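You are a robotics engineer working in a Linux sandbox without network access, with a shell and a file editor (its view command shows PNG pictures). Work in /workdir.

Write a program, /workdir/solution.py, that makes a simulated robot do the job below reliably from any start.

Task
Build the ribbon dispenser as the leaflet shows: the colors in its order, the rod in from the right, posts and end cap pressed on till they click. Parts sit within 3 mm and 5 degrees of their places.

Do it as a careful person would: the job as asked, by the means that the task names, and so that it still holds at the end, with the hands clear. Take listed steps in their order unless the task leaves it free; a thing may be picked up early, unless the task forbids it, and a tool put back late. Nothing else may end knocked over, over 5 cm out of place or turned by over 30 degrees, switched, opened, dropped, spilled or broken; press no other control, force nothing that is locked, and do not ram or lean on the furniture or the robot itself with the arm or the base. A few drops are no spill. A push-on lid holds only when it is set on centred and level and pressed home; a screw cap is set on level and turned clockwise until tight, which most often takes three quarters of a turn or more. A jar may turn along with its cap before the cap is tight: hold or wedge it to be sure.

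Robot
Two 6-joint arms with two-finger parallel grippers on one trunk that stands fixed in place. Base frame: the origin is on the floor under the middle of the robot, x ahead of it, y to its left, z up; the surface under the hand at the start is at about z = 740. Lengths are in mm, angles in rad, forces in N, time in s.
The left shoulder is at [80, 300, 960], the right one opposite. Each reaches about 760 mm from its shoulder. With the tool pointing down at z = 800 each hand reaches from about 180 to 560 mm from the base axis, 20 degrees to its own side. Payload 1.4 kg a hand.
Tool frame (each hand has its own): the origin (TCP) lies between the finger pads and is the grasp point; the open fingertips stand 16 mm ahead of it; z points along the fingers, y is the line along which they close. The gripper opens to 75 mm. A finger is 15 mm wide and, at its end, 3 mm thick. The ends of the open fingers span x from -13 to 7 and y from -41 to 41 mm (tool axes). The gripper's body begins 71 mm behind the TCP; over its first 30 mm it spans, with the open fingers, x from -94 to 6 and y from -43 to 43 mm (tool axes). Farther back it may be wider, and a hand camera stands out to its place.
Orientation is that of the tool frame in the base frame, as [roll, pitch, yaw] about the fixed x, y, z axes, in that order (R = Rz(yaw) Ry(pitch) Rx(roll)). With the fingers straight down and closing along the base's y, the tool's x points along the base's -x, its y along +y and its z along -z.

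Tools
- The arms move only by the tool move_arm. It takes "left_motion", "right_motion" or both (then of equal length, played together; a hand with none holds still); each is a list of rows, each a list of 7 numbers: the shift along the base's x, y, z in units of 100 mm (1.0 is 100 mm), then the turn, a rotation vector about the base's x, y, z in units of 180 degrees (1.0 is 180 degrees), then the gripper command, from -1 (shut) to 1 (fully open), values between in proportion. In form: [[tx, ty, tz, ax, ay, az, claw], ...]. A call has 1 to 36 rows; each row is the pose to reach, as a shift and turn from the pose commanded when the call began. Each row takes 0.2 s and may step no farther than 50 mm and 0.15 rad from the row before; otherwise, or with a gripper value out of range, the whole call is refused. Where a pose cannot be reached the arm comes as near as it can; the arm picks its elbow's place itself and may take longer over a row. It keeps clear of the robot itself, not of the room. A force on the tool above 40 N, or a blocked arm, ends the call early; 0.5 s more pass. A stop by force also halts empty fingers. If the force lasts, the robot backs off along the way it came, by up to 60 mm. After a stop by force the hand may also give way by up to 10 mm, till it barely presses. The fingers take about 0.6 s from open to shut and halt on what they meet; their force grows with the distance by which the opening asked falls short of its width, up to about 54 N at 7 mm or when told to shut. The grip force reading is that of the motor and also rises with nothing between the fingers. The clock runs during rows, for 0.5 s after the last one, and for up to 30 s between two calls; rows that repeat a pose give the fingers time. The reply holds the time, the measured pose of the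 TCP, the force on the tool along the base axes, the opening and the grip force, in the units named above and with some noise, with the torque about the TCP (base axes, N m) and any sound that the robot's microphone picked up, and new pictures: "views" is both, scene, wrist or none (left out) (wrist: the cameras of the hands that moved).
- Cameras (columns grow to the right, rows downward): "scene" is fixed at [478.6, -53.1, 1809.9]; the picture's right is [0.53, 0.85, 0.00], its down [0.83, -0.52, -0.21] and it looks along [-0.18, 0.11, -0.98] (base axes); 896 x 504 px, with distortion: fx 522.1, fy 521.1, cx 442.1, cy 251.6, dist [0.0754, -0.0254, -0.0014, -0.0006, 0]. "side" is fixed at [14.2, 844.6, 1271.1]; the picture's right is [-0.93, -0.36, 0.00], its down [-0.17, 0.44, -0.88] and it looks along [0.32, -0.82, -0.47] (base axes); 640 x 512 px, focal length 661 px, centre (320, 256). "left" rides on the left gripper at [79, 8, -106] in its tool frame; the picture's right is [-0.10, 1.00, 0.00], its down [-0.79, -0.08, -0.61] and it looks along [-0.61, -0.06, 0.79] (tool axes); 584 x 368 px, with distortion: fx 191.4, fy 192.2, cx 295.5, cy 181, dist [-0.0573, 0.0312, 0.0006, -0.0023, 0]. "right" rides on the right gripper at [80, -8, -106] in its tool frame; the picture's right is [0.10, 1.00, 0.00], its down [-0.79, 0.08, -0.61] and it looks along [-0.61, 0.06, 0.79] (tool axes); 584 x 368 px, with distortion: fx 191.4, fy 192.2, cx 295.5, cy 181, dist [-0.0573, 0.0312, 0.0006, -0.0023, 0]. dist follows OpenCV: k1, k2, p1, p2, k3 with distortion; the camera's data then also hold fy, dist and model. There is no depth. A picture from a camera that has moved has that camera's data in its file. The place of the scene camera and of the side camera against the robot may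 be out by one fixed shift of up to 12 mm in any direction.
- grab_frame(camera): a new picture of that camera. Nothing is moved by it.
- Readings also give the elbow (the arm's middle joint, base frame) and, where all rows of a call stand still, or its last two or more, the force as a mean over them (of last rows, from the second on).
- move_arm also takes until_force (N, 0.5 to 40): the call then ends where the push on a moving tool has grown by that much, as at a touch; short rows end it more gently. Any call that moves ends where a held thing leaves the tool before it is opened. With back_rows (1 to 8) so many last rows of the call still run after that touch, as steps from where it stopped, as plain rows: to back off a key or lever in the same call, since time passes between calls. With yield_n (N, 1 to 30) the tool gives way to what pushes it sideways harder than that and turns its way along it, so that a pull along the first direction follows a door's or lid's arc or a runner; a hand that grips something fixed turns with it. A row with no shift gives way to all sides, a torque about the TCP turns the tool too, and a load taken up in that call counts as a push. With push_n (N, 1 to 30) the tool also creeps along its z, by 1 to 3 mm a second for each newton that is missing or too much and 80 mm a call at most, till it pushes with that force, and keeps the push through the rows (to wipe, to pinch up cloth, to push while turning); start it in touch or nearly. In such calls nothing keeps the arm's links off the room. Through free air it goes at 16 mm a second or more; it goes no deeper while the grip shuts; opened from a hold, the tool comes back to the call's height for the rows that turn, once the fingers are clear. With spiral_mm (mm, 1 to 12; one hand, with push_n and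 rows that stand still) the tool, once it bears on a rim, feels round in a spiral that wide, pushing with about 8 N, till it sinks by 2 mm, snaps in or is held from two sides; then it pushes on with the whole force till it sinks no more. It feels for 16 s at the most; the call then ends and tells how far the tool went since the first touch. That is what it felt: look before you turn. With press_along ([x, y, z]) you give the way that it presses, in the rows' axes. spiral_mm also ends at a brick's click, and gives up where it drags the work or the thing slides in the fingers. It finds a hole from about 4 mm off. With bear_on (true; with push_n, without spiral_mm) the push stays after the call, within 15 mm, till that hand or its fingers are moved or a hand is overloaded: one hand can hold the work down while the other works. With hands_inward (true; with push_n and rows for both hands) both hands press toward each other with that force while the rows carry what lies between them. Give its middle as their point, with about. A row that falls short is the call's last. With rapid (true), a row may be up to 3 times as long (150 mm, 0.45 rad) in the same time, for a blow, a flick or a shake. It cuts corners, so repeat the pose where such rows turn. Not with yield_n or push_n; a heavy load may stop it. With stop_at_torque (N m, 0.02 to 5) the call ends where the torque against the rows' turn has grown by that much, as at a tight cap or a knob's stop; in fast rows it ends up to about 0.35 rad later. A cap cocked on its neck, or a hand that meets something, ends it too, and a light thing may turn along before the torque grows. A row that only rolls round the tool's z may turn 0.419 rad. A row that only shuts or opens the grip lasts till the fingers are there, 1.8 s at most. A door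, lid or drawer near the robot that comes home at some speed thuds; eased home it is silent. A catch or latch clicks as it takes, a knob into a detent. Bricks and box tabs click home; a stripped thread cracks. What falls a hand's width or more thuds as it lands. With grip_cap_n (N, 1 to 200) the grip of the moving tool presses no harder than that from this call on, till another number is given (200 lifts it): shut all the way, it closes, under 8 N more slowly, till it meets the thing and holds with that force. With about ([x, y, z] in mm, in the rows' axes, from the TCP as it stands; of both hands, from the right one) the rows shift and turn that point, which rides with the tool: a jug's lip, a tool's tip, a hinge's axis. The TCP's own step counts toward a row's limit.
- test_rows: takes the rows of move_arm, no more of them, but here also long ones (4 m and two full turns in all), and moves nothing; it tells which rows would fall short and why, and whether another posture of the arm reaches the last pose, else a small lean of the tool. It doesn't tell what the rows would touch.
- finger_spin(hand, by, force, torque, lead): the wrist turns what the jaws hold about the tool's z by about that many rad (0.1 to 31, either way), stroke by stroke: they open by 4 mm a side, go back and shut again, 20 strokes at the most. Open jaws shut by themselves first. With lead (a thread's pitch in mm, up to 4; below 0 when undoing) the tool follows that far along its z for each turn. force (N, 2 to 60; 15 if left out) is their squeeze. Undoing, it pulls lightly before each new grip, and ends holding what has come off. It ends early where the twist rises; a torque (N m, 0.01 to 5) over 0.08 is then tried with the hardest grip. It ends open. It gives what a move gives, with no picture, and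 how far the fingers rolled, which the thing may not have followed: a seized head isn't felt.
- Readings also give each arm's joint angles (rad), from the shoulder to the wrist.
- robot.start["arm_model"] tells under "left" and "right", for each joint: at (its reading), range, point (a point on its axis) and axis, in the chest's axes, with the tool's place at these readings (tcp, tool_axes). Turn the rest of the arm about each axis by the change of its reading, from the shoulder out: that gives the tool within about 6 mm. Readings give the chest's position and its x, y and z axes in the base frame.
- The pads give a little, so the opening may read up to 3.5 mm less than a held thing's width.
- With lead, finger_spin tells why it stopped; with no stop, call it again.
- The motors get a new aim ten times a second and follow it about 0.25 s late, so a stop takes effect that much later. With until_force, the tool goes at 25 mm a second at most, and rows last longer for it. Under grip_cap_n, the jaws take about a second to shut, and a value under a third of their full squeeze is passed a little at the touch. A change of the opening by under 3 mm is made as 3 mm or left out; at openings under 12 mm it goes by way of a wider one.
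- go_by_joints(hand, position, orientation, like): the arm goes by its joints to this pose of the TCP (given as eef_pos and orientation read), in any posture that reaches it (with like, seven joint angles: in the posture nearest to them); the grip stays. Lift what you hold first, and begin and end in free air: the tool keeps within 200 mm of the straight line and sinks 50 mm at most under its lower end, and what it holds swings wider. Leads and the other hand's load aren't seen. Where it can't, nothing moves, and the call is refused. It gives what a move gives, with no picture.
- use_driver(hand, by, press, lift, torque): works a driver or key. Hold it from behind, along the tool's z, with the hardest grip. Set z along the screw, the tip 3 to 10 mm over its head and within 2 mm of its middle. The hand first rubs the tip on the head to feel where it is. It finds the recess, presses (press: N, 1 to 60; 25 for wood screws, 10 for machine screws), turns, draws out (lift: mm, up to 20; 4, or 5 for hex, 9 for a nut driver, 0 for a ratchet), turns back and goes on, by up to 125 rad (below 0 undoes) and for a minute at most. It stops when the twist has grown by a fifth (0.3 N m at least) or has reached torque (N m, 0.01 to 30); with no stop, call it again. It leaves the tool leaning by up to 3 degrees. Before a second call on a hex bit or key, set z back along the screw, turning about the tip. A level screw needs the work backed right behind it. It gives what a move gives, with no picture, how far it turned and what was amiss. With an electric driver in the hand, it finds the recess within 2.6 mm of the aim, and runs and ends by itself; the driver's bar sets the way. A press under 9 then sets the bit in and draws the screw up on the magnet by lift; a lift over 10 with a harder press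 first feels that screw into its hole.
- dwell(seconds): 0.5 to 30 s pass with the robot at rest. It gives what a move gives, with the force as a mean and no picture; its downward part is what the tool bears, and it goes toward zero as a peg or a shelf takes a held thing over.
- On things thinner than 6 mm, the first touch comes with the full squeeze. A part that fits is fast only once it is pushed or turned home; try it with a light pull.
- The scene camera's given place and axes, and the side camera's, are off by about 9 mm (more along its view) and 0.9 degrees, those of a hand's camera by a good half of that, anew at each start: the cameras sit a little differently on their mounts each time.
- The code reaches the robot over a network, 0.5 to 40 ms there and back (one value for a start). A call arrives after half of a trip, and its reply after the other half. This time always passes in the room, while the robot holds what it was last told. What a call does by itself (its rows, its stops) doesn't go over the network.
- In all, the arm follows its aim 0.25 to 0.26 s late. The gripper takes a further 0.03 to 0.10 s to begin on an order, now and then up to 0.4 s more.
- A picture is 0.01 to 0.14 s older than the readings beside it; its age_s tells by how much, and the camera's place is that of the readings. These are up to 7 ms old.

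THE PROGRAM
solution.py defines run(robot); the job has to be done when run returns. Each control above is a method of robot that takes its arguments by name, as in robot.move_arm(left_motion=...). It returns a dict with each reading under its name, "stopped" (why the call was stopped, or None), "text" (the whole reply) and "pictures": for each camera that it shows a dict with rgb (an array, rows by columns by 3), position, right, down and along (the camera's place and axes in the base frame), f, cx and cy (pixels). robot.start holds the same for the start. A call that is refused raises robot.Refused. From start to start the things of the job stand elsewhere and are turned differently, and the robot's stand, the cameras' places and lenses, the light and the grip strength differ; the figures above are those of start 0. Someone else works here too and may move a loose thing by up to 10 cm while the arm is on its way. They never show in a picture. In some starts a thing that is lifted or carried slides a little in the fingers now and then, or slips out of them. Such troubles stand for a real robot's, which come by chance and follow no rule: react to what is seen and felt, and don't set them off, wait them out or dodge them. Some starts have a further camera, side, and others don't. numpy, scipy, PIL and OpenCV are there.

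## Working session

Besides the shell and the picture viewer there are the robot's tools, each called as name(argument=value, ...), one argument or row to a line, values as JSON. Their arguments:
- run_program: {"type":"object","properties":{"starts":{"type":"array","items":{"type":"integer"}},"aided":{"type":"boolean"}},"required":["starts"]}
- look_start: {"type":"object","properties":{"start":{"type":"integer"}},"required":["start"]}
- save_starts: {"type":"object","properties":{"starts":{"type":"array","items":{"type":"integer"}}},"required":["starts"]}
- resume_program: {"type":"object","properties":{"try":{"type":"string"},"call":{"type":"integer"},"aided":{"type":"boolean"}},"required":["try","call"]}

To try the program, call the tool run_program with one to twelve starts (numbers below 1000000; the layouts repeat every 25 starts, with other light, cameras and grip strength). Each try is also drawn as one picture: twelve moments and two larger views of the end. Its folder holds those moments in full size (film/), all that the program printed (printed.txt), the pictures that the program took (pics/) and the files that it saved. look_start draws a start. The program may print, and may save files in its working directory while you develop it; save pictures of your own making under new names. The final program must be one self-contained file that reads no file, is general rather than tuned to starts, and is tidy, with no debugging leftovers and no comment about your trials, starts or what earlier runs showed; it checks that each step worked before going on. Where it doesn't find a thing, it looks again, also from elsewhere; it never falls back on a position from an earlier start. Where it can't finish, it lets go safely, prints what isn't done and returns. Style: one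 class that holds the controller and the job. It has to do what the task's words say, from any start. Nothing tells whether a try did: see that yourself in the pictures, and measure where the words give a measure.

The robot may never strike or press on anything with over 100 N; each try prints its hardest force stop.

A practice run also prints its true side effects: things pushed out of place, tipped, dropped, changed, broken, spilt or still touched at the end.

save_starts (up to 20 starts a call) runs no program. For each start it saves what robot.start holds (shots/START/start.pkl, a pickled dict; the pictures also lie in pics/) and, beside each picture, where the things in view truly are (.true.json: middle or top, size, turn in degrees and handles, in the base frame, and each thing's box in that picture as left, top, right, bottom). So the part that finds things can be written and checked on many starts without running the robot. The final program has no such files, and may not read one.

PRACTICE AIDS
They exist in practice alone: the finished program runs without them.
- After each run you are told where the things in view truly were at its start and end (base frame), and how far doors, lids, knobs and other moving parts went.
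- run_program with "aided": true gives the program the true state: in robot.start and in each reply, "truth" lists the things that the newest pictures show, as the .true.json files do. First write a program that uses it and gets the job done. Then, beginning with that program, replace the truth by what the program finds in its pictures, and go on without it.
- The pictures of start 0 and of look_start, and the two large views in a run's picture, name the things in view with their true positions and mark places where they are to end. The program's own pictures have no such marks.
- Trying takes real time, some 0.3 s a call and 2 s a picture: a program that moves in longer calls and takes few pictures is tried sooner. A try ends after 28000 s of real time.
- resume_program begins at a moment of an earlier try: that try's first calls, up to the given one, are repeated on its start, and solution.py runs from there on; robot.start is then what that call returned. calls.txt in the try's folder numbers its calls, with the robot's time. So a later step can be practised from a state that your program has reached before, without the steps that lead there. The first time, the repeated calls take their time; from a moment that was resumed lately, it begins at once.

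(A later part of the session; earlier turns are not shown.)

```bash
cd /workdir && cat src/f_job.py; cat xlib.py; cat t26.py
```

```text
    def press(self, arm, seat):
        """Press the held part home with growing force until it clicks; the other hand holds against it if it holds the rod."""
        way, other = self.thrust(seat), self.other(arm)

        def push(force):
            self.push({arm: way * force} | ({other: -way * (force + 1.5)} if other.held else {}))

        for force in range(4, 33, 4):
            push(force)
            if seat.clicked:
                break
        push(0)

    # ------------------------------------------------------------ the job

    def site(self):
        """Where the base is to stand: facing the robot, near both arms, with room to be turned."""
        spots = grid(np.arange(self.edge + 65, 620, 4), np.arange(-160, 240, 4))
        cramp = np.maximum(np.hypot(*BASE_HALF) + 14 - self.ground(self.base).space(spots), 0)
        return flat((*spots[np.argmin(np.linalg.norm(spots - (390, 10), axis=1) + 12 * cramp)], TABLE), -np.pi / 2)

    def place_base(self):
        """Slide the base to its site, then turn it there, with new grips as the arms' reach asks for them."""
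        for _ in range(6):
            self.locate(self.base)
            site, now = self.site(), self.base.pose
            shift, turn = site[:3, 3] - now[:3, 3], wrap(yaw_of(site) - yaw_of(now))
            if np.linalg.norm(shift) < 25 and abs(turn) < 7 * DEG:
                return
            slide = [shifted(now, t * shift) for t in spaced(0, 1, 20 / np.linalg.norm(shift))[1:]] if np.linalg.norm(shift) > 10 else []
            swing = [(slide or [now])[-1] @ turned(EZ, angle) for angle in spaced(0, turn / DEG, 12)[1:]]
            ground, options = self.ground(self.base), []
            for arm in self.arms:
                costs = np.array([ground.costs(arm, pose @ self.base.grips, 35, 39) for pose in [now] + slide + swing])
                for hold, cost in zip(self.base.grips, costs.T):
                    steps = int(np.cumprod(np.isfinite(cost)).sum())
                    if steps > 1:
                        options.append((cost[:steps].mean() + cost[0] - steps, steps - 1, arm, hold))
            if not options:
                raise Halt("no hand can move the base")
            _, steps, arm, hold = min(options, key=lambda option: option[0])
            self.take(arm, self.base, hold, 35, 4)
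            for poses in (slide[:steps], swing[:max(steps - len(slide), 0)]):
                self.drag(arm, [pose @ hold for pose in poses])
            self.leave_base(arm)
            self.look(arm, self.base)
        raise Halt("the base could not be brought to face the robot")

    def drag(self, arm, frames):
        """Move a hand that holds the base through the frames, with the pull that the base's friction is felt to take."""
        last = arm.pose
        for M in frames + frames[-1:]:
            self.play({arm: self.lead(arm, self.line(arm, M, 10, last))})
            arm.load = -np.r_[self.reply[arm.name + "_contact_force"], self.reply[arm.name + "_torque"]] * (1, 1, 0, 0, 0, 1)
            last = M
            if np.linalg.norm(arm.load[:3]) > 22:
                raise Halt("the base sticks")
        if frames:
            self.relax(arm)

    def leave_base(self, arm):
        if arm.load.any():
            self.relax(arm)
        self.let_go(arm, 4, flat((*self.base.place[:2], TABLE), yaw_of(self.base.pose)))

    def lay_out(self):
        """The seats of the parts, in the leaflet's order."""
        self.seats = (
            [Seat("divider", self.dividers, (x, SLOT_Y, SLOT_FLOOR + DIVIDER_HALF[2]), (0.3, 0.5), -EZ, [BASE_TOP - SLOT_FLOOR]) for x in SLOT_X]
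            + [Seat(colour + " spool", [self.spools[colour]], (x, SLOT_Y, REST_Z), ((2, 0.4, 0.3), 1), -EZ, [47], drop=9.5)
               for colour, x in zip(self.order, BAY_X)]
            + [Seat("rod", [self.rod], (-1, SLOT_Y, REST_Z), ((1.5, 0.4, 0.2), 0.15), -EX, list(SLOT_X[::-1] + ROD_HALF + 1), 1.5, arms=["right"]),
               Seat("end cap", [self.cap], (-102, SLOT_Y, REST_Z), ((1.5, 0.5, 0.4), 0.5), EX, [14], 0.7, clicks=True, arms=["left"])]
            + [Seat("post", self.posts, (x, PEG_Y, BASE_TOP + POST_HALF), ((0.2, 0.2, 0.8), 0.5), -EZ, [PEG_TOP - BASE_TOP], clicks=True)
               for x in PEG_X]
            + [Seat("bar", [self.bar], (0, PEG_Y, BASE_TOP + POST_HALF + POST_SHOULDER + BAR_HALF[2]), (0.5, 0.5), -EZ, [10])])

    def back_rod(self, seat):
        """Hold the rod by its head, lightly pushed home, to take the push on the end cap."""
        arm, way = self.right, -self.thrust(seat)
        cost, turn = self.ground(self.rod).holds(arm, self.rod, [self.rod.pose], self.FREE_SPARE + 4, way)
        j = np.argmin(cost + 99 * self.rod.demerits)
        if np.isinf(cost[j]):
            raise Halt("the rod's head is out of reach")
        self.take(arm, self.rod, self.rod.turns[turn[j]] @ self.rod.grips[j], 2 * HEAD_R, self.FREE_SPARE + 4)
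        arm.seat = self.seats[self.seats.index(seat) - 1]
        self.push({arm: 3 * way})

    def delivery(self, arm, courses, spare, push=None):
        """Of some courses of frames for the held part, the one that the hand follows best: its number and the tool's last frame."""
        part, ground, width = arm.held, self.ground(), round(arm.width)
        tools = np.array(courses)[:, :, None] @ part.turns @ inv(part.local)
        cost = ground.costs(arm, tools.reshape(-1, 4, 4), width, min(width + spare, 75), push).reshape(tools.shape[:3]).mean(1)
        if np.isinf(cost.min()):
            raise Halt(f"the {part.name} is held awkwardly")
        k, turn = np.unravel_index(cost.argmin(), cost.shape)
        return k, tools[k, -1, turn]

    def fit(self, seat):
        """Bring a part to its seat, put it in, and see that it sits."""
        for part in self.parts:
            if part is self.base or part.stray:
                self.locate(part)
        arm = next((arm for arm in self.arms if arm.held in seat.parts and arm.name in seat.arms), None)
        if arm:
            part, engaged, planned = arm.held, False, self.delivery(arm, [self.course(seat)], self.FREE_SPARE, self.thrust(seat))[1]
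        else:
            spare = [part for part in seat.parts if all(part is not other.part for other in self.seats)]
            part = min(spare, key=lambda part: (part.lost, np.linalg.norm(part.place - apply(self.base.pose, seat.local[:3, 3]))))
            arm, hold, width, planned = self.prepare(part, seat)
            engaged = self.engaged(part, seat)
            self.take(arm, part, hold, width, self.FREE_SPARE if engaged else self.PICK_SPARE)
        if not engaged:
            seat.clicked, on_base = False, inv(self.base.pose) @ planned
            self.rise(arm)
            self.travel(arm, self.carry(arm, planned, self.course(seat)[0]))
            self.look(arm, self.base, part)
            if np.linalg.norm((self.base.pose @ on_base - planned)[:3, 3]) > 20:
                raise Halt("the base has been moved")
            if not seat.way[2]:
                self.glide(arm, self.carry(arm, planned, self.course(seat)[0]), 10)
        if part is self.cap:
            self.back_rod(seat)
        self.insert(arm, seat, planned)
        if seat.clicks:
            self.press(arm, seat)
        self.let_go(arm, self.FREE_SPARE, seat=seat)
        if (other := self.other(arm)).held:
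            self.push({other: np.zeros(3)})
            self.let_go(other, self.FREE_SPARE, seat=other.seat)
        self.study(self.shoot(arm.camera), [self.base, part])
        self.locate(part)
        shift, turn = self.misfit(part, seat)
        if shift > 2.5 + np.max(seat.rattle[0]) or turn > 6 or seat.clicks and not seat.clicked:
            raise Halt(f"the {part.name} does not sit right")
        seat.part = part

    def inspect(self):
        """Look at the dispenser from both sides. Gives the seats whose parts do not sit well within the tolerance."""
        self.locate(self.base)
        for seat in self.seats:
            self.belief.loosen(seat.part, seat.part.play(*seat.rattle, self.base.pose @ seat.local))
        for arm in self.arms:
            if picture := self.view(apply(self.base.pose, (-50 * arm.side, SLOT_Y, 82)), [arm]):
                for part in self.study(picture, [self.base] + [seat.part for seat in self.seats]):
                    self.locate(part)
        return [seat for seat in self.seats if np.any(np.greater(self.misfit(seat.part, seat), (1.8, 3.5)))]

    def adjust(self, seat):
        """Take a part where it sits and ease it to the middle of its play."""
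        part, options = seat.part, []
        self.locate(part)
        ground = self.ground(part, *self.spools.values())
        halfway = shifted(part.pose, (apply(self.base.pose, seat.local[:3, 3]) - part.place) / 2)
        for arm in self.arms:
            cost, turn = ground.holds(arm, part, [halfway], self.FREE_SPARE)
            j = np.argmin(cost + part.demerits)
            options.append((cost[j] + part.demerits[j], arm, inv(part.pose) @ halfway @ part.turns[turn[j]] @ part.grips[j], part.widths[j]))
        cost, arm, hold, width = min(options, key=lambda option: option[0])
        if np.isinf(cost):
            raise Halt(f"the {part.name} is out of reach")
        self.take(arm, part, hold, width, self.FREE_SPARE)
        arm.seat = seat
        self.home_in(arm, self.carry(arm, arm.pose, self.base.pose @ seat.local), (1.5, 0.7, 2.5))
        self.let_go(arm, self.FREE_SPARE, seat=seat)

    def recover(self, patience):
        """After a mishap: get the hands into free air. They put down what they hold once it has seen more mishaps than `patience`."""
        if any(arm.held for arm in self.arms):
            self.read(self.robot.dwell(seconds=0.5))
        for arm in self.arms:
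            part, seat = arm.held, arm.seat
            if part and arm.width < 0.6 * arm.grasp:
                self.belief.put(part, part.pose)
                arm.held, arm.seat, part.lost, part.sure, part.stray = None, None, True, False, not part.level
            elif part is self.base:
                self.leave_base(arm)
            elif seat and (seat.part or seat.clicked):
                self.relax(arm)
                self.let_go(arm, self.FREE_SPARE, seat=seat)
            elif seat:
                out = max(seat.gates[0] + 15 - self.offset(part, seat)[0], 5) * self.base.pose[:3, :3] @ -seat.way
                self.relax(arm)
                self.glide(arm, shifted(arm.pose, out), 8, False)
                arm.seat = None
            if arm.astray:
                self.glide(arm, shifted(self.above(arm, arm.pose, self.ground()), 15 * EZ), 10, False)
                self.jump(arm, arm.q)
        for arm in self.arms:
            arm.mishaps += 1
            if arm.held and arm.mishaps > patience:
                self.rise(arm)
                rests = self.rests(arm.held)
                k, M = self.delivery(arm, rests[:, None], self.PICK_SPARE)
                self.set_down(arm, M, rests[k])

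    def attempt(self, step, *arguments):
        """Do a step, trying again after each mishap."""
        for _ in range(8):
            try:
                self.recover(2 if step == self.fit else 0)
                return step(*arguments)
            except Halt as mishap:
                trouble = mishap
        raise trouble

    def build(self):
        for arm in self.arms:
            self.attempt(self.jump, arm, arm.readings_for(self.parking(arm)))
        self.attempt(self.survey)
        self.lay_out()
        self.assemble()

    def assemble(self):
        if not any(seat.part for seat in self.seats):
            self.attempt(self.place_base)
        for seat in self.seats:
            if not seat.part:
                if self.rod in seat.parts:
                    for post, peg in zip(self.posts, self.seats[-3:-1]):
                        self.attempt(self.prepare, post, peg)
                self.attempt(self.fit, seat)
        for _ in range(3):
            loose = self.attempt(self.inspect)
            for seat in loose:
                if seat.part is not self.cap:
                    self.attempt(self.adjust, seat)
            if not loose:
                break
        for arm in self.arms:
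            self.park(arm)


import pickle,time,traceback,os,glob,sys,builtins
np.set_printoptions(precision=1,suppress=True,linewidth=170)
LOG=open('log.txt','w')
def say(*a): print(*a,file=LOG,flush=True)
def d6(d): return np.r_[d[:3],d[3:]/DEG]
def overlay(pic,E,k=2):
    im=cv2.resize(pic.rgb[...,::-1].astype(np.uint8),None,fx=k,fy=k,interpolation=cv2.INTER_CUBIC)
    o,s=E.match(np.zeros(len(E.pixel)),1.0)
    for p,ss in zip(E.pixel,s):
        q=(p+.5)*k-.5
        cv2.circle(im,tuple(np.round(q*16).astype(int)),14,(0,255,0) if ss>.5 else (0,200,255) if ss>.15 else (0,0,255),-1,cv2.LINE_AA,4)
    return im
class Spy:
    def __init__(s,r): s.r=r;s.start=r.start;s.n=0;s.note(r.start.get('truth') or []);s.Refused=r.Refused
    def note(s,T):
        old=s.__dict__.setdefault('seen',{});s.latest={}
        for t in T:
            c=np.array(t['centre']);L=old.setdefault(t['name'],[])
            if not any(np.abs(c-p).max()<1.5 for p in L):
                if s.n>12 and 'divider' not in t['name']: say('        truth',t['name'],c.astype(int).tolist(),t['yaw'],t['tilt'])
                L.append(c)
    def __getattr__(s,name):
        def call(**k):
            r=s.last=getattr(s.r,name)(**k);s.n+=1
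            if r.get('truth'): s.note(r['truth'])
            odd=[l for l in r['text'].split('\n') if name!='grab_frame' and not l.startswith(('stops so far','left_','right_','time_s','chest','left joints','right joints','truth')) and l.strip()]
            if odd: say('   !',s.n,' | '.join(odd)[:300])
            return r
        return call
def nm(o):
    if isinstance(o,(Body,Seat)): return o.name
    if isinstance(o,np.ndarray) and o.shape==(4,4):
        return '<%d %d %d|yaw %d lean %d side %d>'%(*o[:3,3],np.arctan2(-o[0,1],o[1,1])/DEG,np.arctan2(-o[2,0],-o[2,2])/DEG,np.arcsin(np.clip(o[2,1],-1,1))/DEG)
    if isinstance(o,(float,np.floating)): return '%.1f'%o
    if isinstance(o,(tuple,list)): return '('+' '.join(map(nm,o[:6]))+')'
    if isinstance(o,np.ndarray) and o.size>6 or isinstance(o,(Picture,dict)): return '.'
    return str(o)
SC=[]
def spy_see(f):
    def g(self,picture,bodies,scene,*a,**k):
        r=f(self,picture,bodies,scene,*a,**k)
        if r[1]>=FEW_EDGES and 'limit' not in k: SC.append(f'{bodies[0].name[:4]}{r[0]*10:.0f}')
        return r
    return g
Belief.see=spy_see(Belief.see)
def light(s):
    idx={id(b):i for i,b in enumerate(s.belief.bodies)}
    return dict(cov=s.belief.cov.astype(np.float64),bodies=[(b.name,b.state,idx.get(id(b.parent)),b.local,{k:(v.copy() if isinstance(v,np.ndarray) else v) for k,v in vars(b).items() if k in('lost','sure','stray','faults','slack','q','width','opening')}) for b in s.belief.bodies],
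      held=[a.held and s.parts.index(a.held) for a in s.arms],parts=[idx[id(p)] for p in s.parts],order=s.order,edge=s.edge,wall=s.wall,seated=[t.part and s.parts.index(t.part) for t in s.seats])
class X(Builder):
    shots=0
    def shoot(s,camera):
        s.shots+=1;p=super().shoot(camera);r=s.robot.last;d=dict(r['pictures'][camera.name]);d['rgb']=cv2.imencode('.png',np.asarray(d['rgb']))[1];p.number=s.shots
        pickle.dump((light(s),camera.name,d,r.get('truth'),dict(s.robot.latest)),open(f'snap{s.shots:03d}.pkl','wb'));return p
    def dump(s,picture):
        sc=s.scene(picture);E=Edges(picture,[b for b in sc if b.state is not None and b not in s.arms and b is not s.leaflet]+[picture.hands[1]],sc);E.search(3)
        cv2.imwrite(f'v{picture.number:03d}.jpg',overlay(picture,E))
    def study(s,picture,focus=()):
        SC.clear();r=super().study(picture,focus);s.dump(picture)
        pickle.dump([s.parts.index(p) for p in focus],open(f'snap{picture.number:03d}.pkl','ab'))
        say(f'    v{s.shots} {picture.camera.name[0]} [{",".join(p.name[:4] for p in focus)}]',' '.join(SC),'MISSED '+r[0].name if r else '');return r
    def suppose(s,*a):
        r=super().suppose(*a);s.merits.append(round(r));return r
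    merits=[]
    def find(s,pictures,part,*a):
        t=time.process_time();r=super().find(pictures,part,*a);[s.dump(p) for p in pictures]
        say(f'    v{s.shots} find{len(pictures)}',part.name,r,part.place,'z',part.pose[:3,2].round(2).tolist(),'x',part.pose[:3,0].round(2).tolist(),'%.1fs'%(time.process_time()-t),sorted(set(s.merits))[::-1][:3],[round(v) for v in a if v<1e4]);s.merits.clear();return r
    def offset(s,part,seat):
        r=super().offset(part,seat)
        if part.parent in s.arms and sys._getframe(1).f_code.co_name=='insert' and getattr(s,'lastoff',0)!=r[0]: s.lastoff=r[0];say('      off %.1f'%r[0],r[1],'F',np.array(s.reply[part.parent.name+'_contact_force']))
        return r
    def misfit(s,part,seat):
        if sys._getframe(1).f_code.co_name=='engaged': return super().misfit(part,seat)
        H=s.base.pose@seat.local;G=part.nearest(H,part.pose);Rb=s.base.pose[:3,:3]
        say('    misfit',seat.name,Rb.T@(part.place-H[:3,3]),Rb.T@rotvec(part.pose[:3,:3]@G[:3,:3].T)/DEG,'doubt',d6(s.belief.doubt(part,s.base)))
        return super().misfit(part,seat)
    def grip(s,arm,o):
        super().grip(arm,o)
        if o==0: say('    shut',arm.width,s.reply[arm.name+'_grip_force'])
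    def play(s,aims,**k):
        super().play(aims,**k)
        if sys._getframe(1).f_code.co_name in('push','drag'): say('      ',[(a.name[0],a.place.round(1).tolist(),s.reply[a.name+'_contact_force'],s.reply[a.name+'_torque']) for a in aims])
    def attempt(s,step,*a):
        r=s.robot;s.robot=None;pic=s.__dict__.pop('pic',None)
        pickle.dump((s.__dict__|{'reply':None},r.n),open(f'state{r.n:04d}.pkl','wb'));s.robot=r
        return super().attempt(step,*a)
def traced(name):
    f=getattr(X,name)
    def g(s,*a,**k):
        t=time.process_time()
        if name not in('plan','misfit','site','vantage'): say(f'{s.robot.n} {s.reply["time_s"]:.0f}s {name}',*map(nm,a))
        try: r=f(s,*a,**k)
        except Halt as e:
            if name in('fit','place_base','recover','prepare','inspect','adjust'): say('HALT',e)
            raise
        if name in('plan','misfit','site','vantage'): say(f'  {name} ->',nm(r),'%.1fs'%(time.process_time()-t))
        return r
    setattr(X,name,g)
for n in 'pinpoint fit inspect adjust place_base prepare take set_down insert press park plan site vantage'.split(): traced(n)
def refresh(x):
    x.__dict__.setdefault('hands',[body for arm in x.arms for body in [arm] + arm.fingers]);x.__dict__.setdefault('wall',(x.spool_board.place+x.rod_board.place)[1]/2-700 if x.edge else -540)
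    for p in x.parts:
        f={'base':base,'divider':divider,'rod':rod,'end cap':cap,'post':post,'bar':bar,'spool board':lambda:Part('spool board',spool_board_shape()),'rod board':lambda:Part('rod board',rod_board_shape())}.get(p.name) or (lambda:spool(p.name.split()[0]))
        p.__dict__.update({k:v for k,v in vars(f()).items() if k not in('parent','local','state','lost','sure','stray') or k not in vars(p)})
    x.trunk.solids,x.leaflet.solids=trunk_shape(),leaflet_shape()
    for a in x.arms:
        n=Arm(a.name,a.side);a.__dict__.update({k:v for k,v in vars(n).items() if k not in vars(a) or k=='solids'})
        for f,g in zip(a.fingers,n.fingers): f.solids=g.solids
def run(robot):
    import types
    m=types.ModuleType(__name__);m.__dict__.update(globals());sys.modules[__name__]=m
    if robot.start['time_s']>0:
        x=X.__new__(X);src=open('/workdir/resume.txt').read().strip();d,n=pickle.load(open(src,'rb'));x.__dict__.update(d);x.robot=Spy(robot);x.robot.n=n;x.reply=robot.start
        say('resumed',src)
        refresh(x)
        old=[s.part for s in x.seats];x.lay_out()
        for s,p in zip(x.seats,old): s.part=p
    else: x=X(Spy(robot))
    try:
        if robot.start['time_s']>0: x.assemble()
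        else: x.build()
    except Exception: say(traceback.format_exc()[-900:]);print(traceback.format_exc()[-150:])
    [s.part and x.misfit(s.part,s) for s in x.seats];say('END',sum(bool(s.part) for s in x.seats),x.shots,'pictures, cpu',time.process_time())
"""plan the whole job on every layout, with random arm faults"""
from off import *
def setup(s,seed):
    x=Builder(Fake(s));rng=np.random.default_rng(seed);T={}
    for f in glob.glob(f'shots/{s}/pics/*.true.json')+glob.glob(f'shots/{s+25}/pics/*.true.json'):
        d=json.load(open(f));d=d if isinstance(d,list) else d.get('things',d.get('truth'))
        for t in d: T.setdefault(t['name'],{})[tuple(t['centre'])]=t
    one=lambda n: list(T[n].values())[0]
    for a in x.arms:
        a.correct(rng.multivariate_normal(np.zeros(24),x.belief.cov[a.state,a.state]));x.belief.moved(a,a.readings_for(x.parking(a)))
    x.stock(x.spool_board, x.dividers, [(u, RACK_Y, BOARD_TOP + DIVIDER_HALF[2]) for u in RACK_X]);x.stock(x.rod_board, (x.rod, x.bar, x.cap), (ROD_REST, BAR_REST, CAP_REST))
    x.stock(x.spool_board,[x.spools[c] for c in ('yellow','purple','pink','green')],[(u,NEST_Y,NEST_Z) for u in NEST_X])
    t=one('dispenser base');x.belief.put(x.base,flat((*t['centre'][:2],TABLE),t['yaw']*DEG))
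    t=one('dark guide bar');x.belief.put(x.rod_board,flat((*t['centre'][:2],TABLE),t['yaw']*DEG)@frame((0,-BAR_REST[1],0)))
    S=np.array([one(c+' ribbon spool')['centre'] for c in RIBBONS if c+' ribbon spool' in T],float);D=np.array(list(T.get('white divider',{})),float)
    if 'spool board' in T: t=one('spool board');x.belief.put(x.spool_board,flat((*t['centre'][:2],TABLE),t['yaw']*DEG))
    else: x.belief.put(x.spool_board,flat((*S.mean(0)[:2],TABLE),one('white divider')['yaw']*DEG)@frame((0,-NEST_Y,0)))
    for p in x.parts[:3]: p.lost=False;p.sure=True
    P=list(T['brass guide post'].values());P=[P[0],max(P,key=lambda t:np.linalg.norm(np.subtract(t['centre'],P[0]['centre'])))]
    for p,t in zip(x.posts,P):
        x.belief.put(p,flat(t['centre'],rng.uniform(0,7))@(turned(EY,90) if t['centre'][2]<760 else np.eye(4)));p.lost=False;p.sure=True
    pic=Picture(x.robot.start['pictures']['scene'],x.cameras['scene'],x.hands);M,m=find_leaflet(pic);x.belief.put(x.leaflet,M);x.leaflet.lost=False
    x.edge = min(apply(board.pose, board.points)[:, 0].min() for board in x.parts[1:3]);x.wall=(x.spool_board.place+x.rod_board.place)[1]/2-700
    x.order=['pink','green','yellow','purple'];x.lay_out();x.belief.put(x.base,x.site());return x
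def prep(x,part,seat):
    out=''
    for k in range(5):
        for tries in range(3):
            try: arm,hold,w,end,rest=x.plan(part,seat);break
            except Halt: out+='?'
        else: return out+'FAIL'
        out+=arm.name[0]
        if rest is None: return out
        x.belief.put(part,rest)
    return out+'LOOP'
if __name__=='__main__':
  for s in map(int,sys.argv[2:] or range(25)):
    t=time.time();x=setup(s,int(sys.argv[1])*100+s);out=[]
    for seat in x.seats:
        if x.rod in seat.parts: out.append('('+' '.join(prep(x,p,q) for p,q in zip(x.posts,x.seats[-3:-1]))+')')
        spare = [part for part in seat.parts if all(part is not other.part for other in x.seats)]
        part = min(spare, key=lambda part: np.linalg.norm(part.place - apply(x.base.pose, seat.local[:3, 3])))
        out.append(prep(x,part,seat));x.belief.put(part,x.base.pose@seat.local,x.base);seat.part=part
    print(s,x.base.place[:2].round(),' '.join(out),round(time.time()-t),flush=True)
```

```bash
cd /workdir && cat src/c_wparts.py src/d_ground.py src/b_shapes.py
```

```text
# ---------------------------------------------------------------- the parts

def turned(axis, degrees):
    return frame(R=rot(axis * degrees * DEG))


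def grips(point, across, width, depths, angles=range(0, 360, 10), demerit=0.0):
    """Ways to hold a part between pads that close along `across`: the tool's frame, the width held and a demerit.

    `point` lies that deep between the fingers, which come from above and turn about `across` by the angles.
    """
    down = frame(point, np.c_[np.cross(across, -EZ), across, -EZ])
    return [(down @ turned(EY, angle) @ frame((0, 0, -depth)), width, demerit + 0.25 * k)
            for k, depth in enumerate(depths) for angle in angles]


class Part(Body):
    """A loose thing: how it can lie, which turns leave it looking the same, and how it can be held.

    Let go at up to `rock` degrees from a stance, it falls into that stance. One that is `stray` has fallen and may lie anyhow.
    """

    def __init__(self, name, solids, stances=(np.eye(4),), axis=None, flips=(), holds=(), rock=0):
        super().__init__(name, solids)
        self.axis, self.lost, self.sure, self.stray = axis, True, False, False
        self.level = len(stances) == 1 and axis is None
        points = np.concatenate([np.linspace(*edge, 2 + int(np.linalg.norm(edge[1] - edge[0]) / 8)) for s in solids for edge in s.ends])
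        self.points = points[np.unique(np.round(points / 3), axis=0, return_index=True)[1]]
        self.stances = [shifted(M, -EZ * apply(M, points)[:, 2].min()) for M in stances]
        self.flips = [np.eye(4)] + [turned(flip, 180) for flip in flips]
        spins = [np.eye(4)] if axis is None else [turned(axis, angle) for angle in range(0, 360, 10)]
        self.turns = np.array([flip @ spin for flip in self.flips for spin in spins])
        self.grips, self.widths, self.demerits = (np.array([hold[k] for hold in holds]) for k in range(3))
        if holds:
            apart = np.arccos(np.clip(self.grips[:, :3, 2] @ self.grips[:, :3, 2].T, -1, 1)) / DEG
            alike = (self.demerits[:, None] == self.demerits) & (apart < rock + 1)
            self.askew = np.where(alike, 0.6 * (apart / 10) ** 2, np.inf)

    def bearings(self, stance):
        """The turns about the vertical that make a difference to a stance."""
        up = stance[2, :3]
        if self.axis is not None and abs(up @ self.axis) > 0.99:
            return np.zeros(1)
        return np.arange(0, 180 if any(up @ flip[:3, :3] @ up > 0.99 for flip in self.flips[1:]) else 360, 30) * DEG

    def nearest(self, goal, M):
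        """Of the frames in which the part looks as in `goal`, the one that is nearest to M."""
        options = [goal @ flip for flip in self.flips]
        if self.axis is not None:
            options = [frame(G[:3, 3], turn_onto(M[:3, :3] @ self.axis, G[:3, :3] @ self.axis) @ M[:3, :3]) for G in options]
        return max(options, key=lambda G: np.sum(G[:3, :3] * M[:3, :3]))

    def play(self, shift, turn, pivot=None):
        """The motions of so many mm and degrees in the frame `pivot`, or in the room's axes; a round part has no roll."""
        motions = adjoint(inv(self.pose) @ (frame(self.place) if pivot is None else pivot)) * sigma(shift, turn)
        if self.axis is not None:
            motions[3:] -= np.outer(self.axis, self.axis @ motions[3:])
        return motions


UPRIGHT, SLANTS = np.eye(4), range(-60, 61, 10)


def base():
    """The base is held with a fingertip in each of two slots."""
    return Part("base", base_shape(), holds=[hold for x in BAY_X for across in (EX, -EX) for hold in
                                             grips((x, SLOT_Y, BASE_TOP - 3), across, 35, [12], range(-30, 41, 10))])


def divider():
    return Part("divider", divider_shape(), [UPRIGHT, turned(EY, 90)], None, [EZ],
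                grips((0, 0, 11), EX, 6, [10], SLANTS) + grips((0, 0, 6), EY, 70, [11, 13.5, 15], demerit=2))


def spool(colour):
    return Part(colour + " spool", spool_shape(colour), [UPRIGHT, turned(EY, 90)], EX, [EZ],
                grips((0, 0, 21), EX, 30, [10.5], SLANTS) + grips((0, 0, 0), EY, 56, [7, 11], demerit=2)
                + grips((0, 0, 26), EX, 30, [14], range(-30, 31, 10), 12), 10)


def rod():
    return Part("rod", rod_shape(), [turned(EY, -2.4)], EX, (), [hold for across in (EY, -EY) for hold in grips(
        (99, 0, 0), across, 22, [9, 11, 12.5], SLANTS) + grips((25, 0, 0), across, 6, [10, 12], SLANTS, 1)])


def cap():
    return Part("end cap", cap_shape(), [UPRIGHT, turned(EY, 90), turned(EY, -90)], EX, (),
                grips((0, 0, 0), EY, 22, [8, 10, 11.5, 13]), 20)


def post():
    return Part("post", post_shape(), [UPRIGHT, turned(EY, 90)], EZ, (), grips((0, 0, -5), EY, 16, [8, 10, 12]), 20)


def bar():
    return Part("bar", bar_shape(), [UPRIGHT, turned(EX, 90)], None, [EX, EY, EZ], grips((0, 0, 0), EY, 18, [8, 11, 13], SLANTS))


class Seat:
    """Where a part belongs, in the base's axes, and by how many mm and degrees it can `rattle` there.

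    It goes in along `way`, `lift` mm higher than it rests, and enters a hole at each of the `gates`, so many mm from home.
    It is let go `drop` mm from home, or pressed on if it `clicks`.
    """

    def __init__(self, name, parts, place, rattle, way, gates, lift=0.0, drop=0.0, clicks=False, arms=("left", "right")):
        self.name, self.parts, self.local, self.rattle, self.way, self.gates = name, parts, frame(place), rattle, way, gates
        self.lift, self.drop, self.clicks, self.arms = lift, drop, clicks, arms
        self.search, self.halt = (0.6, 4) if way[2] else (1.3, 7)
        self.part, self.clicked = None, False

    def before(self, left, aside=0):
        """The part's frame on its way in, `left` mm from home."""
        return shifted(self.local, aside + self.lift * EZ - left * self.way)


# ---------------------------------------------------------------- room for the hands

TIGHT, FAIR, WIDE = 0, 1, 2


@functools.cache
def hand_points(width, opening):
    """Points on all that a hand sweeps as it closes from `opening` to `width`, and which of them are fingertip."""
    profile, points = np.array(FINGER[::-1]), []
    for z in (15.5, 12, 8, 4, 0, -5, -11, -18, -25, -32, -39, -45, -56, -70):
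        x0, x1, inner, outer = (np.interp(z, profile[:, 0], column) for column in profile.T[1:])
        pitch = 5 if z > -12 else 12
        points += [grid(spaced(x0, x1, pitch), side * spaced(width / 2 + inner, opening / 2 + outer, pitch + 2), [z]) for side in (-1, 1)]
    points += [grid(spaced(-94, 6, 14), spaced(-48, 48, 14), [-62]), grid((-94, 6), spaced(-48, 48, 14), (-80, -100)),
               grid((-76, -44, -12), (-32, 0, 32), (-130, -160, -190)), grid((77, 97), (-18, 0, 18), (-127, -107)),
               grid(spaced(0, 70, 12), (-8, 8), [-112])]
    points = np.concatenate(points)
    return points, points[:, 2] > -12


class Ground:
    """The height of everything as seen from above, on a grid of 1 mm, widened by several margins and, last, narrowed.

    A wall stands on the right, at y = `wall`.
    """

    CORNER, SIZE, WIDENED = np.array([-100, -850]), (1150, 1700), (0, 2, 6, 14)
    # Per kind of margin, for the rest of a hand and for its fingertips: the map to use and the height to keep above it.
    MAP = np.array([(2, 1), (3, 2), (3, 3)])
    ABOVE = np.array([(4.0, 1.0), (10.0, 2.0), (16.0, 16.0)])

    def __init__(self, bodies, wall):
        self.wall = wall
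        height = np.full(self.SIZE, TABLE, np.float32)
        for P in sorted((apply(body.pose, solid.points) for body in bodies for solid in body.solids), key=lambda P: P[:, 2].max()):
            hull = cv2.convexHull(np.round(8 * (P[:, :2] - self.CORNER)[:, ::-1]).astype(np.int32))
            cv2.fillConvexPoly(height, hull, float(P[:, 2].max()), shift=3)
        self.maps = np.stack([cv2.dilate(height, np.ones((2 * r + 1,) * 2)) for r in self.WIDENED] + [cv2.erode(height, np.ones((5, 5)))])

    def under(self, frames, points, maps):
        """For points that ride on each of some frames: their heights, and the ground's."""
        P = apply_all(frames, points)
        i, j = (np.clip(P[..., k] - self.CORNER[k] + 0.5, 0, self.SIZE[k] - 1).astype(np.int32) for k in (0, 1))
        return P[..., 2], self.maps[maps, i, j]

    def clearance(self, frames, points, tips, margin):
        """How far each frame could sink with that margin kept."""
        own, ground = self.under(frames, points, self.MAP[margin, tips.astype(int)])
        return (own - ground - self.ABOVE[margin, tips.astype(int)]).min(1)

    def costs(self, arm, frames, width, opening, push=None, steep=1.5):
        """How awkward it is to come down to each of the tool frames, and to push that way; infinite where it cannot be done."""
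        cost = np.full(len(frames), np.inf)
        clear = np.minimum(frames[:, 1, 3] + 40, frames[:, 1, 3] - frames[:, 1, :3] @ TOOL_FROM_WRIST) > self.wall + 160
        which = np.flatnonzero(clear & (frames[:, 2, 2] < -0.45) & (np.abs(frames[:, 2, 1]) < 0.55))
        room = np.minimum(arm.room(frames[which]), arm.room(shifted(frames[which], 45 * EZ)) + 0.03)
        which, room = which[room > 0.05], room[room > 0.05]
        if len(which):
            M, hand = frames[which], hand_points(width, opening)
            strain = steep * (np.arccos(np.minimum(-M[:, 2, 2], 1)) / (45 * DEG)) ** 2
            if push is not None:
                strain = (np.linalg.norm(np.cross(M[:, :3, :3] @ TOOL_FROM_WRIST, push), axis=1) / (45 if push[2] else 90)) ** 2
            tight = self.clearance(M, *hand, TIGHT)
            squeeze = np.clip(-self.clearance(M, *hand, FAIR) / 4, 0, 1) + np.clip(1 - tight / 1.5, 0, 1)
            cost[which] = np.where(tight > 0, 0.12 / room + strain + 5 * M[:, 2, 1] ** 2 + squeeze, np.inf)
        return cost

    def holds(self, arm, part, poses, spare, push=None):
        """Per grip: the least cost of holding a part at all of the poses with `spare` mm of opening, and the turn that gives it."""
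        cost = np.zeros((len(part.turns), len(part.grips)))
        for width in np.unique(part.widths):
            group = part.widths == width
            tools = (part.turns[:, None] @ part.grips[group]).reshape(-1, 4, 4)
            for pose in poses:
                cost[:, group] += self.costs(arm, pose @ tools, width, min(width + spare, 75), push).reshape(len(part.turns), -1) / len(poses)
        return cost.min(0), cost.argmin(0)

    def landing(self, part, way):
        """The frame in which a part, about as it is, first touches the ground as it comes along a direction."""
        M = part.pose
        for stance in part.stances:
            up = M[:3, :3].T @ EZ
            ups = part.turns[:, :3, :3] @ stance[2, :3]
            if part.axis is not None:
                ups = np.array([(u @ part.axis) * part.axis + np.linalg.norm(np.cross(u, part.axis)) * unit(up - (up @ part.axis) * part.axis)
                                for u in ups])
            if np.max(ups @ up) > np.cos(9 * DEG):
                M = frame(M[:3, 3], turn_onto(M[:3, :3] @ ups[np.argmax(ups @ up)], EZ) @ M[:3, :3])
        frames = np.array([shifted(M, t * way) for t in np.arange(-25, 40, 0.25)])
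        own, ground = self.under(frames, part.points, -1)
        return frames[np.argmax((own - ground).min(1) < 0.2)]

    def rests(self, part, frames):
        """Those of a part's frames at floor level in which it can be left on the table or a board, clear of other things; raised onto it."""
        low, high = (self.under(frames, part.points, k)[1] for k in (0, 3))
        level = (high.max(1) - low.min(1) < 1) & (low.min(1) < TABLE + BOARD_TOP + 2)
        return shifted(frames[level], low[level].max(1)[:, None] * EZ)

    def space(self, spots):
        """How far the spots are from anything that stands on the table."""
        distance = cv2.distanceTransform((self.maps[0] < TABLE + 2).astype(np.uint8), cv2.DIST_L2, 5)
        return distance[tuple((spots - self.CORNER).astype(int).T)]


# ---------------------------------------------------------------- the look of things

# Per material: log brightness, log red/green and log blue/green against the table, and their spreads.
MATERIALS = {
    "table": (0.00, 0.00, 0.00, 0.15, 0.015),
    "felt": (-0.50, -0.20, -0.05, 0.15, 0.025),
    "wood": (-0.24, 0.19, -0.25, 0.15, 0.035),
    "holder": (-0.62, 0.16, -0.23, 0.30, 0.06),
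    "slot": (-1.37, 0.27, -0.34, 0.30, 0.10),
    "white": (0.13, -0.01, 0.03, 0.13, 0.025),
    "card": (0.00, 0.01, -0.03, 0.15, 0.035),
    "pink": (-0.42, 0.49, 0.24, 0.18, 0.05),
    "green": (-0.41, -0.55, -0.24, 0.18, 0.08),
    "yellow": (-0.13, 0.18, -0.88, 0.15, 0.10),
    "purple": (-0.78, 0.27, 0.61, 0.18, 0.06),
    "walnut": (-1.05, 0.21, -0.14, 0.22, 0.06),
    "brass": (-0.47, 0.13, -0.68, 0.35, 0.22),
    "steel": (-0.45, -0.04, 0.04, 0.25, 0.04),
    "bore": (-1.30, 0.05, -0.05, 0.55, 0.20),
    "hand": (-0.95, -0.01, 0.03, 0.25, 0.05),
    "unknown": (0.00, 0.00, 0.00, 99.0, 99.0),
}
MATERIAL = {name: i for i, name in enumerate(MATERIALS)}
TINT = np.array([m[:3] for m in MATERIALS.values()])
TINT_SPREAD = np.array([(m[3], m[4], m[4]) for m in MATERIALS.values()])
TO_TINT = np.array([[0, 1, 0], [1, -1, 0], [0, -1, 1]], float)


class Solid:
    """A convex piece of a thing; `trust` weighs its edges in a fit. A slim piece that mirrors the room has a `core` line and a `girth`."""

    def __init__(self, points, material, trust=1.0):
        self.core, self.girth = None, 0.0
        points = np.asarray(points, float)
        hull = ConvexHull(points)
        _, first, face = np.unique(np.round(hull.equations, 4) + 0.0, axis=0, return_index=True, return_inverse=True)
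        face = face.ravel()
        self.normals, self.offsets = hull.equations[first, :3], -hull.equations[first, 3]
        edges = [(s[(k + 1) % 3], s[(k + 2) % 3], face[i], face[j])
                 for i, s in enumerate(hull.simplices) for k, j in enumerate(hull.neighbors[i])
                 if i < j and face[i] != face[j]]
        a, b, self.face_a, self.face_b = np.array(edges).T
        self.ends = np.stack([points[a], points[b]], 1)
        self.sharp = np.sum(self.normals[self.face_a] * self.normals[self.face_b], 1) < 0.8
        self.points = points[hull.vertices]
        self.middle = (points.min(0) + points.max(0)) / 2
        self.radius = np.linalg.norm(points - self.middle, axis=1).max()
        self.material, self.trust = MATERIAL[material], trust


def box(x, y, z, material, trust=1.0):
    return Solid(list(itertools.product(x, y, z)), material, trust)


def about(middle, size):
    return middle - size / 2, middle + size / 2


def lathe(profile, material, at=(0, 0, 0), axis=2, trust=1.0, sides=24):
    """A turned piece from (place along the axis, radius) pairs."""
    a = (np.arange(sides) + 0.5) * 2 * np.pi / sides
    grow = 2 / (1 + np.cos(np.pi / sides))
    rings = np.concatenate([np.c_[grow * r * np.cos(a), grow * r * np.sin(a), np.full(sides, z)] for z, r in profile])
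    return Solid(np.roll(rings, axis + 1, 1) + at, material, trust)


def prism(x, outline, material, trust=1.0):
    return Solid([(u, y, z) for u in x for y, z in outline], material, trust)


# The base: x runs to the dispenser's right, y to its back, z up from the table.
BASE_HALF, BASE_TOP = (108.0, 68.0), 26.0
SLOT_X, SLOT_Y, SLOT_FLOOR = 42.0 * np.arange(-2, 3), 20.0, 14.0
BAY_X = (SLOT_X[1:] + SLOT_X[:-1]) / 2
PEG_X, PEG_Y, PEG_TOP = (-84.0, 84.0), -48.0, 36.0
REST_Z = 54.0
# Parts have their middle as origin. The axis of a divider, spool, rod or cap is its x, that of a post its z.
DIVIDER_HALF, DIVIDER_HOLE = (3.0, 35.0, 31.0), 10.5
SPOOL_R, SPOOL_HALF = 28.0, 15.0
ROD_HALF, ROD_R, HEAD_R, HEAD_FROM = 105.0, 3.0, 11.0, 89.0
CAP_HALF, CAP_R = 11.0, 11.0
POST_HALF, POST_R, POST_SHOULDER = 15.0, 8.0, 4.0
BAR_HALF = (98.0, 9.0, 4.5)
BOARD_HALF, BOARD_TOP, BENCH_HALF = (130.0, 110.0), 8.0, 700.0
RACK_X, RACK_Y = 46.0 * np.arange(-2, 3), -55.0
NEST_X, NEST_Y, NEST_Z = 64.0 * np.arange(-1.5, 2), 61.3, 36.0
ROD_REST, BAR_REST, CAP_REST = (0.0, 71.3, 24.0), (0.0, 5.3, 20.5), (75.0, -70.4, 19.0)
STUD_X, STUD_Y = (-80.0, -10.0), -70.0
# The leaflet: its printed areas (left, right, bottom, top, darkness), and each bay's spool in its two largest drawings.
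SHEET_HALF, SHEET_HEIGHT, SHEET_LEAN = 210.0, 297.0, 60 * DEG
SHEET_PRINT = ((-200, 66, 276, 294, 0.4), (-198, -135, 172, 205, 0.6), (-112, -52, 168, 212, 0.25), (-35, 30, 170, 212, 0.35),
               (48, 108, 172, 210, 0.25), (142, 198, 162, 222, 0.35), (-197, -133, 35, 75, 0.25), (-114, -50, 35, 75, 0.35),
               (-32, 68, 42, 98, 0.75), (87, 195, 29, 99, 0.8))
SHEET_SPOOLS = (((108, 74), (-6.5, 90.5)), ((130, 74), (11.5, 85.5)), ((151, 74), (28.5, 80.5)), ((172.5, 74), (45.5, 76)))
RIBBONS = ("green", "pink", "purple", "yellow")
# A finger from its tip back: the tool's z, the span in x, and its faces' distances from the pad's plane.
FINGER = ((15.5, -1.5, 4.3, 0, 2.6), (10, -6.5, 5.5, 0, 3.4), (-5, -20, 5.6, 0, 6.1), (-18, -31, 6.2, 0.6, 8.6),
          (-32, -44, 6.2, 1.2, 15), (-45, -60, 6.2, 1.3, 20.4), (-56, -100, 6.2, 1.3, 26), (-70, -100, 6.2, 1.3, 28))
HAND_BALLS = np.array([(x, side * y, z, r) for side in (-1, 1) for x, y, z, r in (
    (-5, 20, 0, 24), (-22, 28, -38, 30), (-72, 24, -76, 38), (-16, 24, -80, 38), (-44, 0, -130, 36), (-44, 0, -168, 44),
    (35, 4, -120, 18), (87, 8, -117, 22))], float)


def base_shape():
    solids = [box(about(0, 2 * BASE_HALF[0]), about(0, 2 * BASE_HALF[1]), (0, BASE_TOP), "wood")]
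    solids += [box(about(x, 6.8), about(SLOT_Y, 71.0), (BASE_TOP - 1, BASE_TOP + 0.05), "slot") for x in SLOT_X]
    wedge = ((11, BASE_TOP), (23, BASE_TOP), (23, BASE_TOP + 8.5))
    solids += [prism(about(x, 35.0), [(SLOT_Y + s * y, z) for y, z in wedge], "wood", 0.0) for x in BAY_X for s in (-1, 1)]
    solids += [lathe([(BASE_TOP, 2.8), (PEG_TOP - 1, 2.8), (PEG_TOP, 1.8)], "brass", (x, PEG_Y, 0), sides=12) for x in PEG_X]
    return solids


def divider_shape():
    t, w, h = DIVIDER_HALF
    corner = [(s * (w - 12 + 12 * np.cos(a)), h - 12 + 12 * np.sin(a)) for s in (-1, 1) for a in np.linspace(0, np.pi / 2, 5)]
    return [prism((-t, t), corner + [(-w, -h), (w, -h)], "white"),
            lathe([(-t - 0.05, 4.8), (t + 0.05, 4.8)], "bore", (0, 0, DIVIDER_HOLE), 0, 0.5, 12)]


def spool_shape(colour):
    w = SPOOL_HALF
    return [lathe([(-w + 1.6, SPOOL_R - 1.4), (w - 1.6, SPOOL_R - 1.4)], colour, axis=0, sides=36),
            lathe([(-w, SPOOL_R), (-w + 1.6, SPOOL_R)], "card", axis=0, sides=36),
            lathe([(w - 1.6, SPOOL_R), (w, SPOOL_R)], "card", axis=0, sides=36),
            lathe([(-w - 0.05, 7.2), (w + 0.05, 7.2)], "bore", axis=0)]


def rod_shape():
    shaft = lathe([(-ROD_HALF, 0.9), (-ROD_HALF + 6, ROD_R), (HEAD_FROM, ROD_R)], "steel", axis=0)
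    shaft.core, shaft.girth = np.array([[(-ROD_HALF + 4, 0, 0), (HEAD_FROM - 3, 0, 0)]]), ROD_R
    return [shaft, lathe([(HEAD_FROM, HEAD_R), (ROD_HALF, HEAD_R)], "steel", axis=0)]


def cap_shape():
    return [lathe([(-CAP_HALF, 8.1), (-CAP_HALF + 3.8, CAP_R), (CAP_HALF, CAP_R)], "walnut", axis=0),
            lathe([(0, 4.3), (CAP_HALF + 0.05, 4.3)], "bore", axis=0, trust=0.3)]


def post_shape():
    return [lathe([(-POST_HALF, POST_R), (POST_SHOULDER, POST_R)], "brass"),
            lathe([(POST_SHOULDER, 3.0), (POST_HALF - 4, 3.0), (POST_HALF, 1.2)], "brass", sides=12),
            lathe([(-POST_HALF - 0.05, 4.3), (0, 4.3)], "bore", trust=0.3, sides=12)]


def bar_shape():
    x, y, z = BAR_HALF
    return [box((-x, x), (-y, y), (-z, z), "walnut")] + [
        lathe([(-z - 0.05, 3.5), (z + 0.05, 3.5)], "bore", (u, 0, 0), trust=0.5, sides=12) for u in PEG_X]


def plate():
    return box(about(0, 2 * BOARD_HALF[0]), about(0, 2 * BOARD_HALF[1]), (0, BOARD_TOP), "felt")


def spool_board_shape():
    solids = [plate()]
    solids += [box(about(x + s * 6.6, 6.0), about(RACK_Y, 70.0), (BOARD_TOP, 20), "holder", 0.5) for x in RACK_X for s in (-1, 1)]
    solids += [box(about(x, 36.0), about(NEST_Y + s * 18.0, 9.0), (BOARD_TOP, 17), "holder", 0.0) for x in NEST_X for s in (-1, 1)]
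    return solids


def rod_board_shape():
    solids = [plate()]
    solids += [box(about(x, 10.0), about(BAR_REST[1], 40.0), (BOARD_TOP, 16), "holder", 0.5) for x in (-60, 60)]
    for x in (-70, 50):
        solids.append(box(about(x, 10.0), about(ROD_REST[1], 40.0), (BOARD_TOP, 20), "holder", 0.5))
        solids += [box(about(x, 10.0), about(ROD_REST[1] + s * 7.8, 8.8), (20, 25), "holder", 0.5) for s in (-1, 1)]
    solids += [box(about(CAP_REST[0], 30.0), about(STUD_Y + s * 12.0, 6.0), (BOARD_TOP, 12), "holder", 0.5) for s in (-1, 1)]
    solids += [lathe([(BOARD_TOP, 2.3), (16, 2.3)], "holder", (x, STUD_Y, 0), trust=0.5, sides=12) for x in STUD_X]
    return solids


def on_sheet(u, v):
    """The point of the leaning leaflet that lies u to the right of its middle and v up from its foot."""
    return np.stack(np.broadcast_arrays(u, v * np.cos(SHEET_LEAN), v * np.sin(SHEET_LEAN)), -1)


def leaflet_shape():
    marks = np.linspace(-3, SHEET_HEIGHT + 10, 13)
    return [Solid([on_sheet(u, v) + (0, y, 0) for u, v, y in grid((-SHEET_HALF - 5, SHEET_HALF + 5), band, (0, 5))], "unknown", 0.0)
            for band in zip(marks, marks[1:])]


def trunk_shape():
    return [box((-100, 166), (-440, 440), (780, 860), "unknown", 0.0)] + [
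        lathe([(860, 55.0), (1020, 55.0)], "unknown", (60, y, 0), trust=0.0, sides=12) for y in (-300, 300)]


def finger_shape(side):
    """A finger in the tool's axes, its pad at y = 0 and its back toward `side`."""
    return [Solid([(x, side * y, level[0]) for level in pair for x in level[1:3] for y in level[3:]], "hand", float(pair[1][0] > -50))
            for pair in zip(FINGER, FINGER[1:])]


def palm_shape():
    return [box((-94, 6), (-48, 48), (-101, -60), "hand", 0.0),
            lathe([(-200, 32.0), (-101, 32.0)], "hand", (-44, 0, 0), trust=0.0, sides=12)]
```

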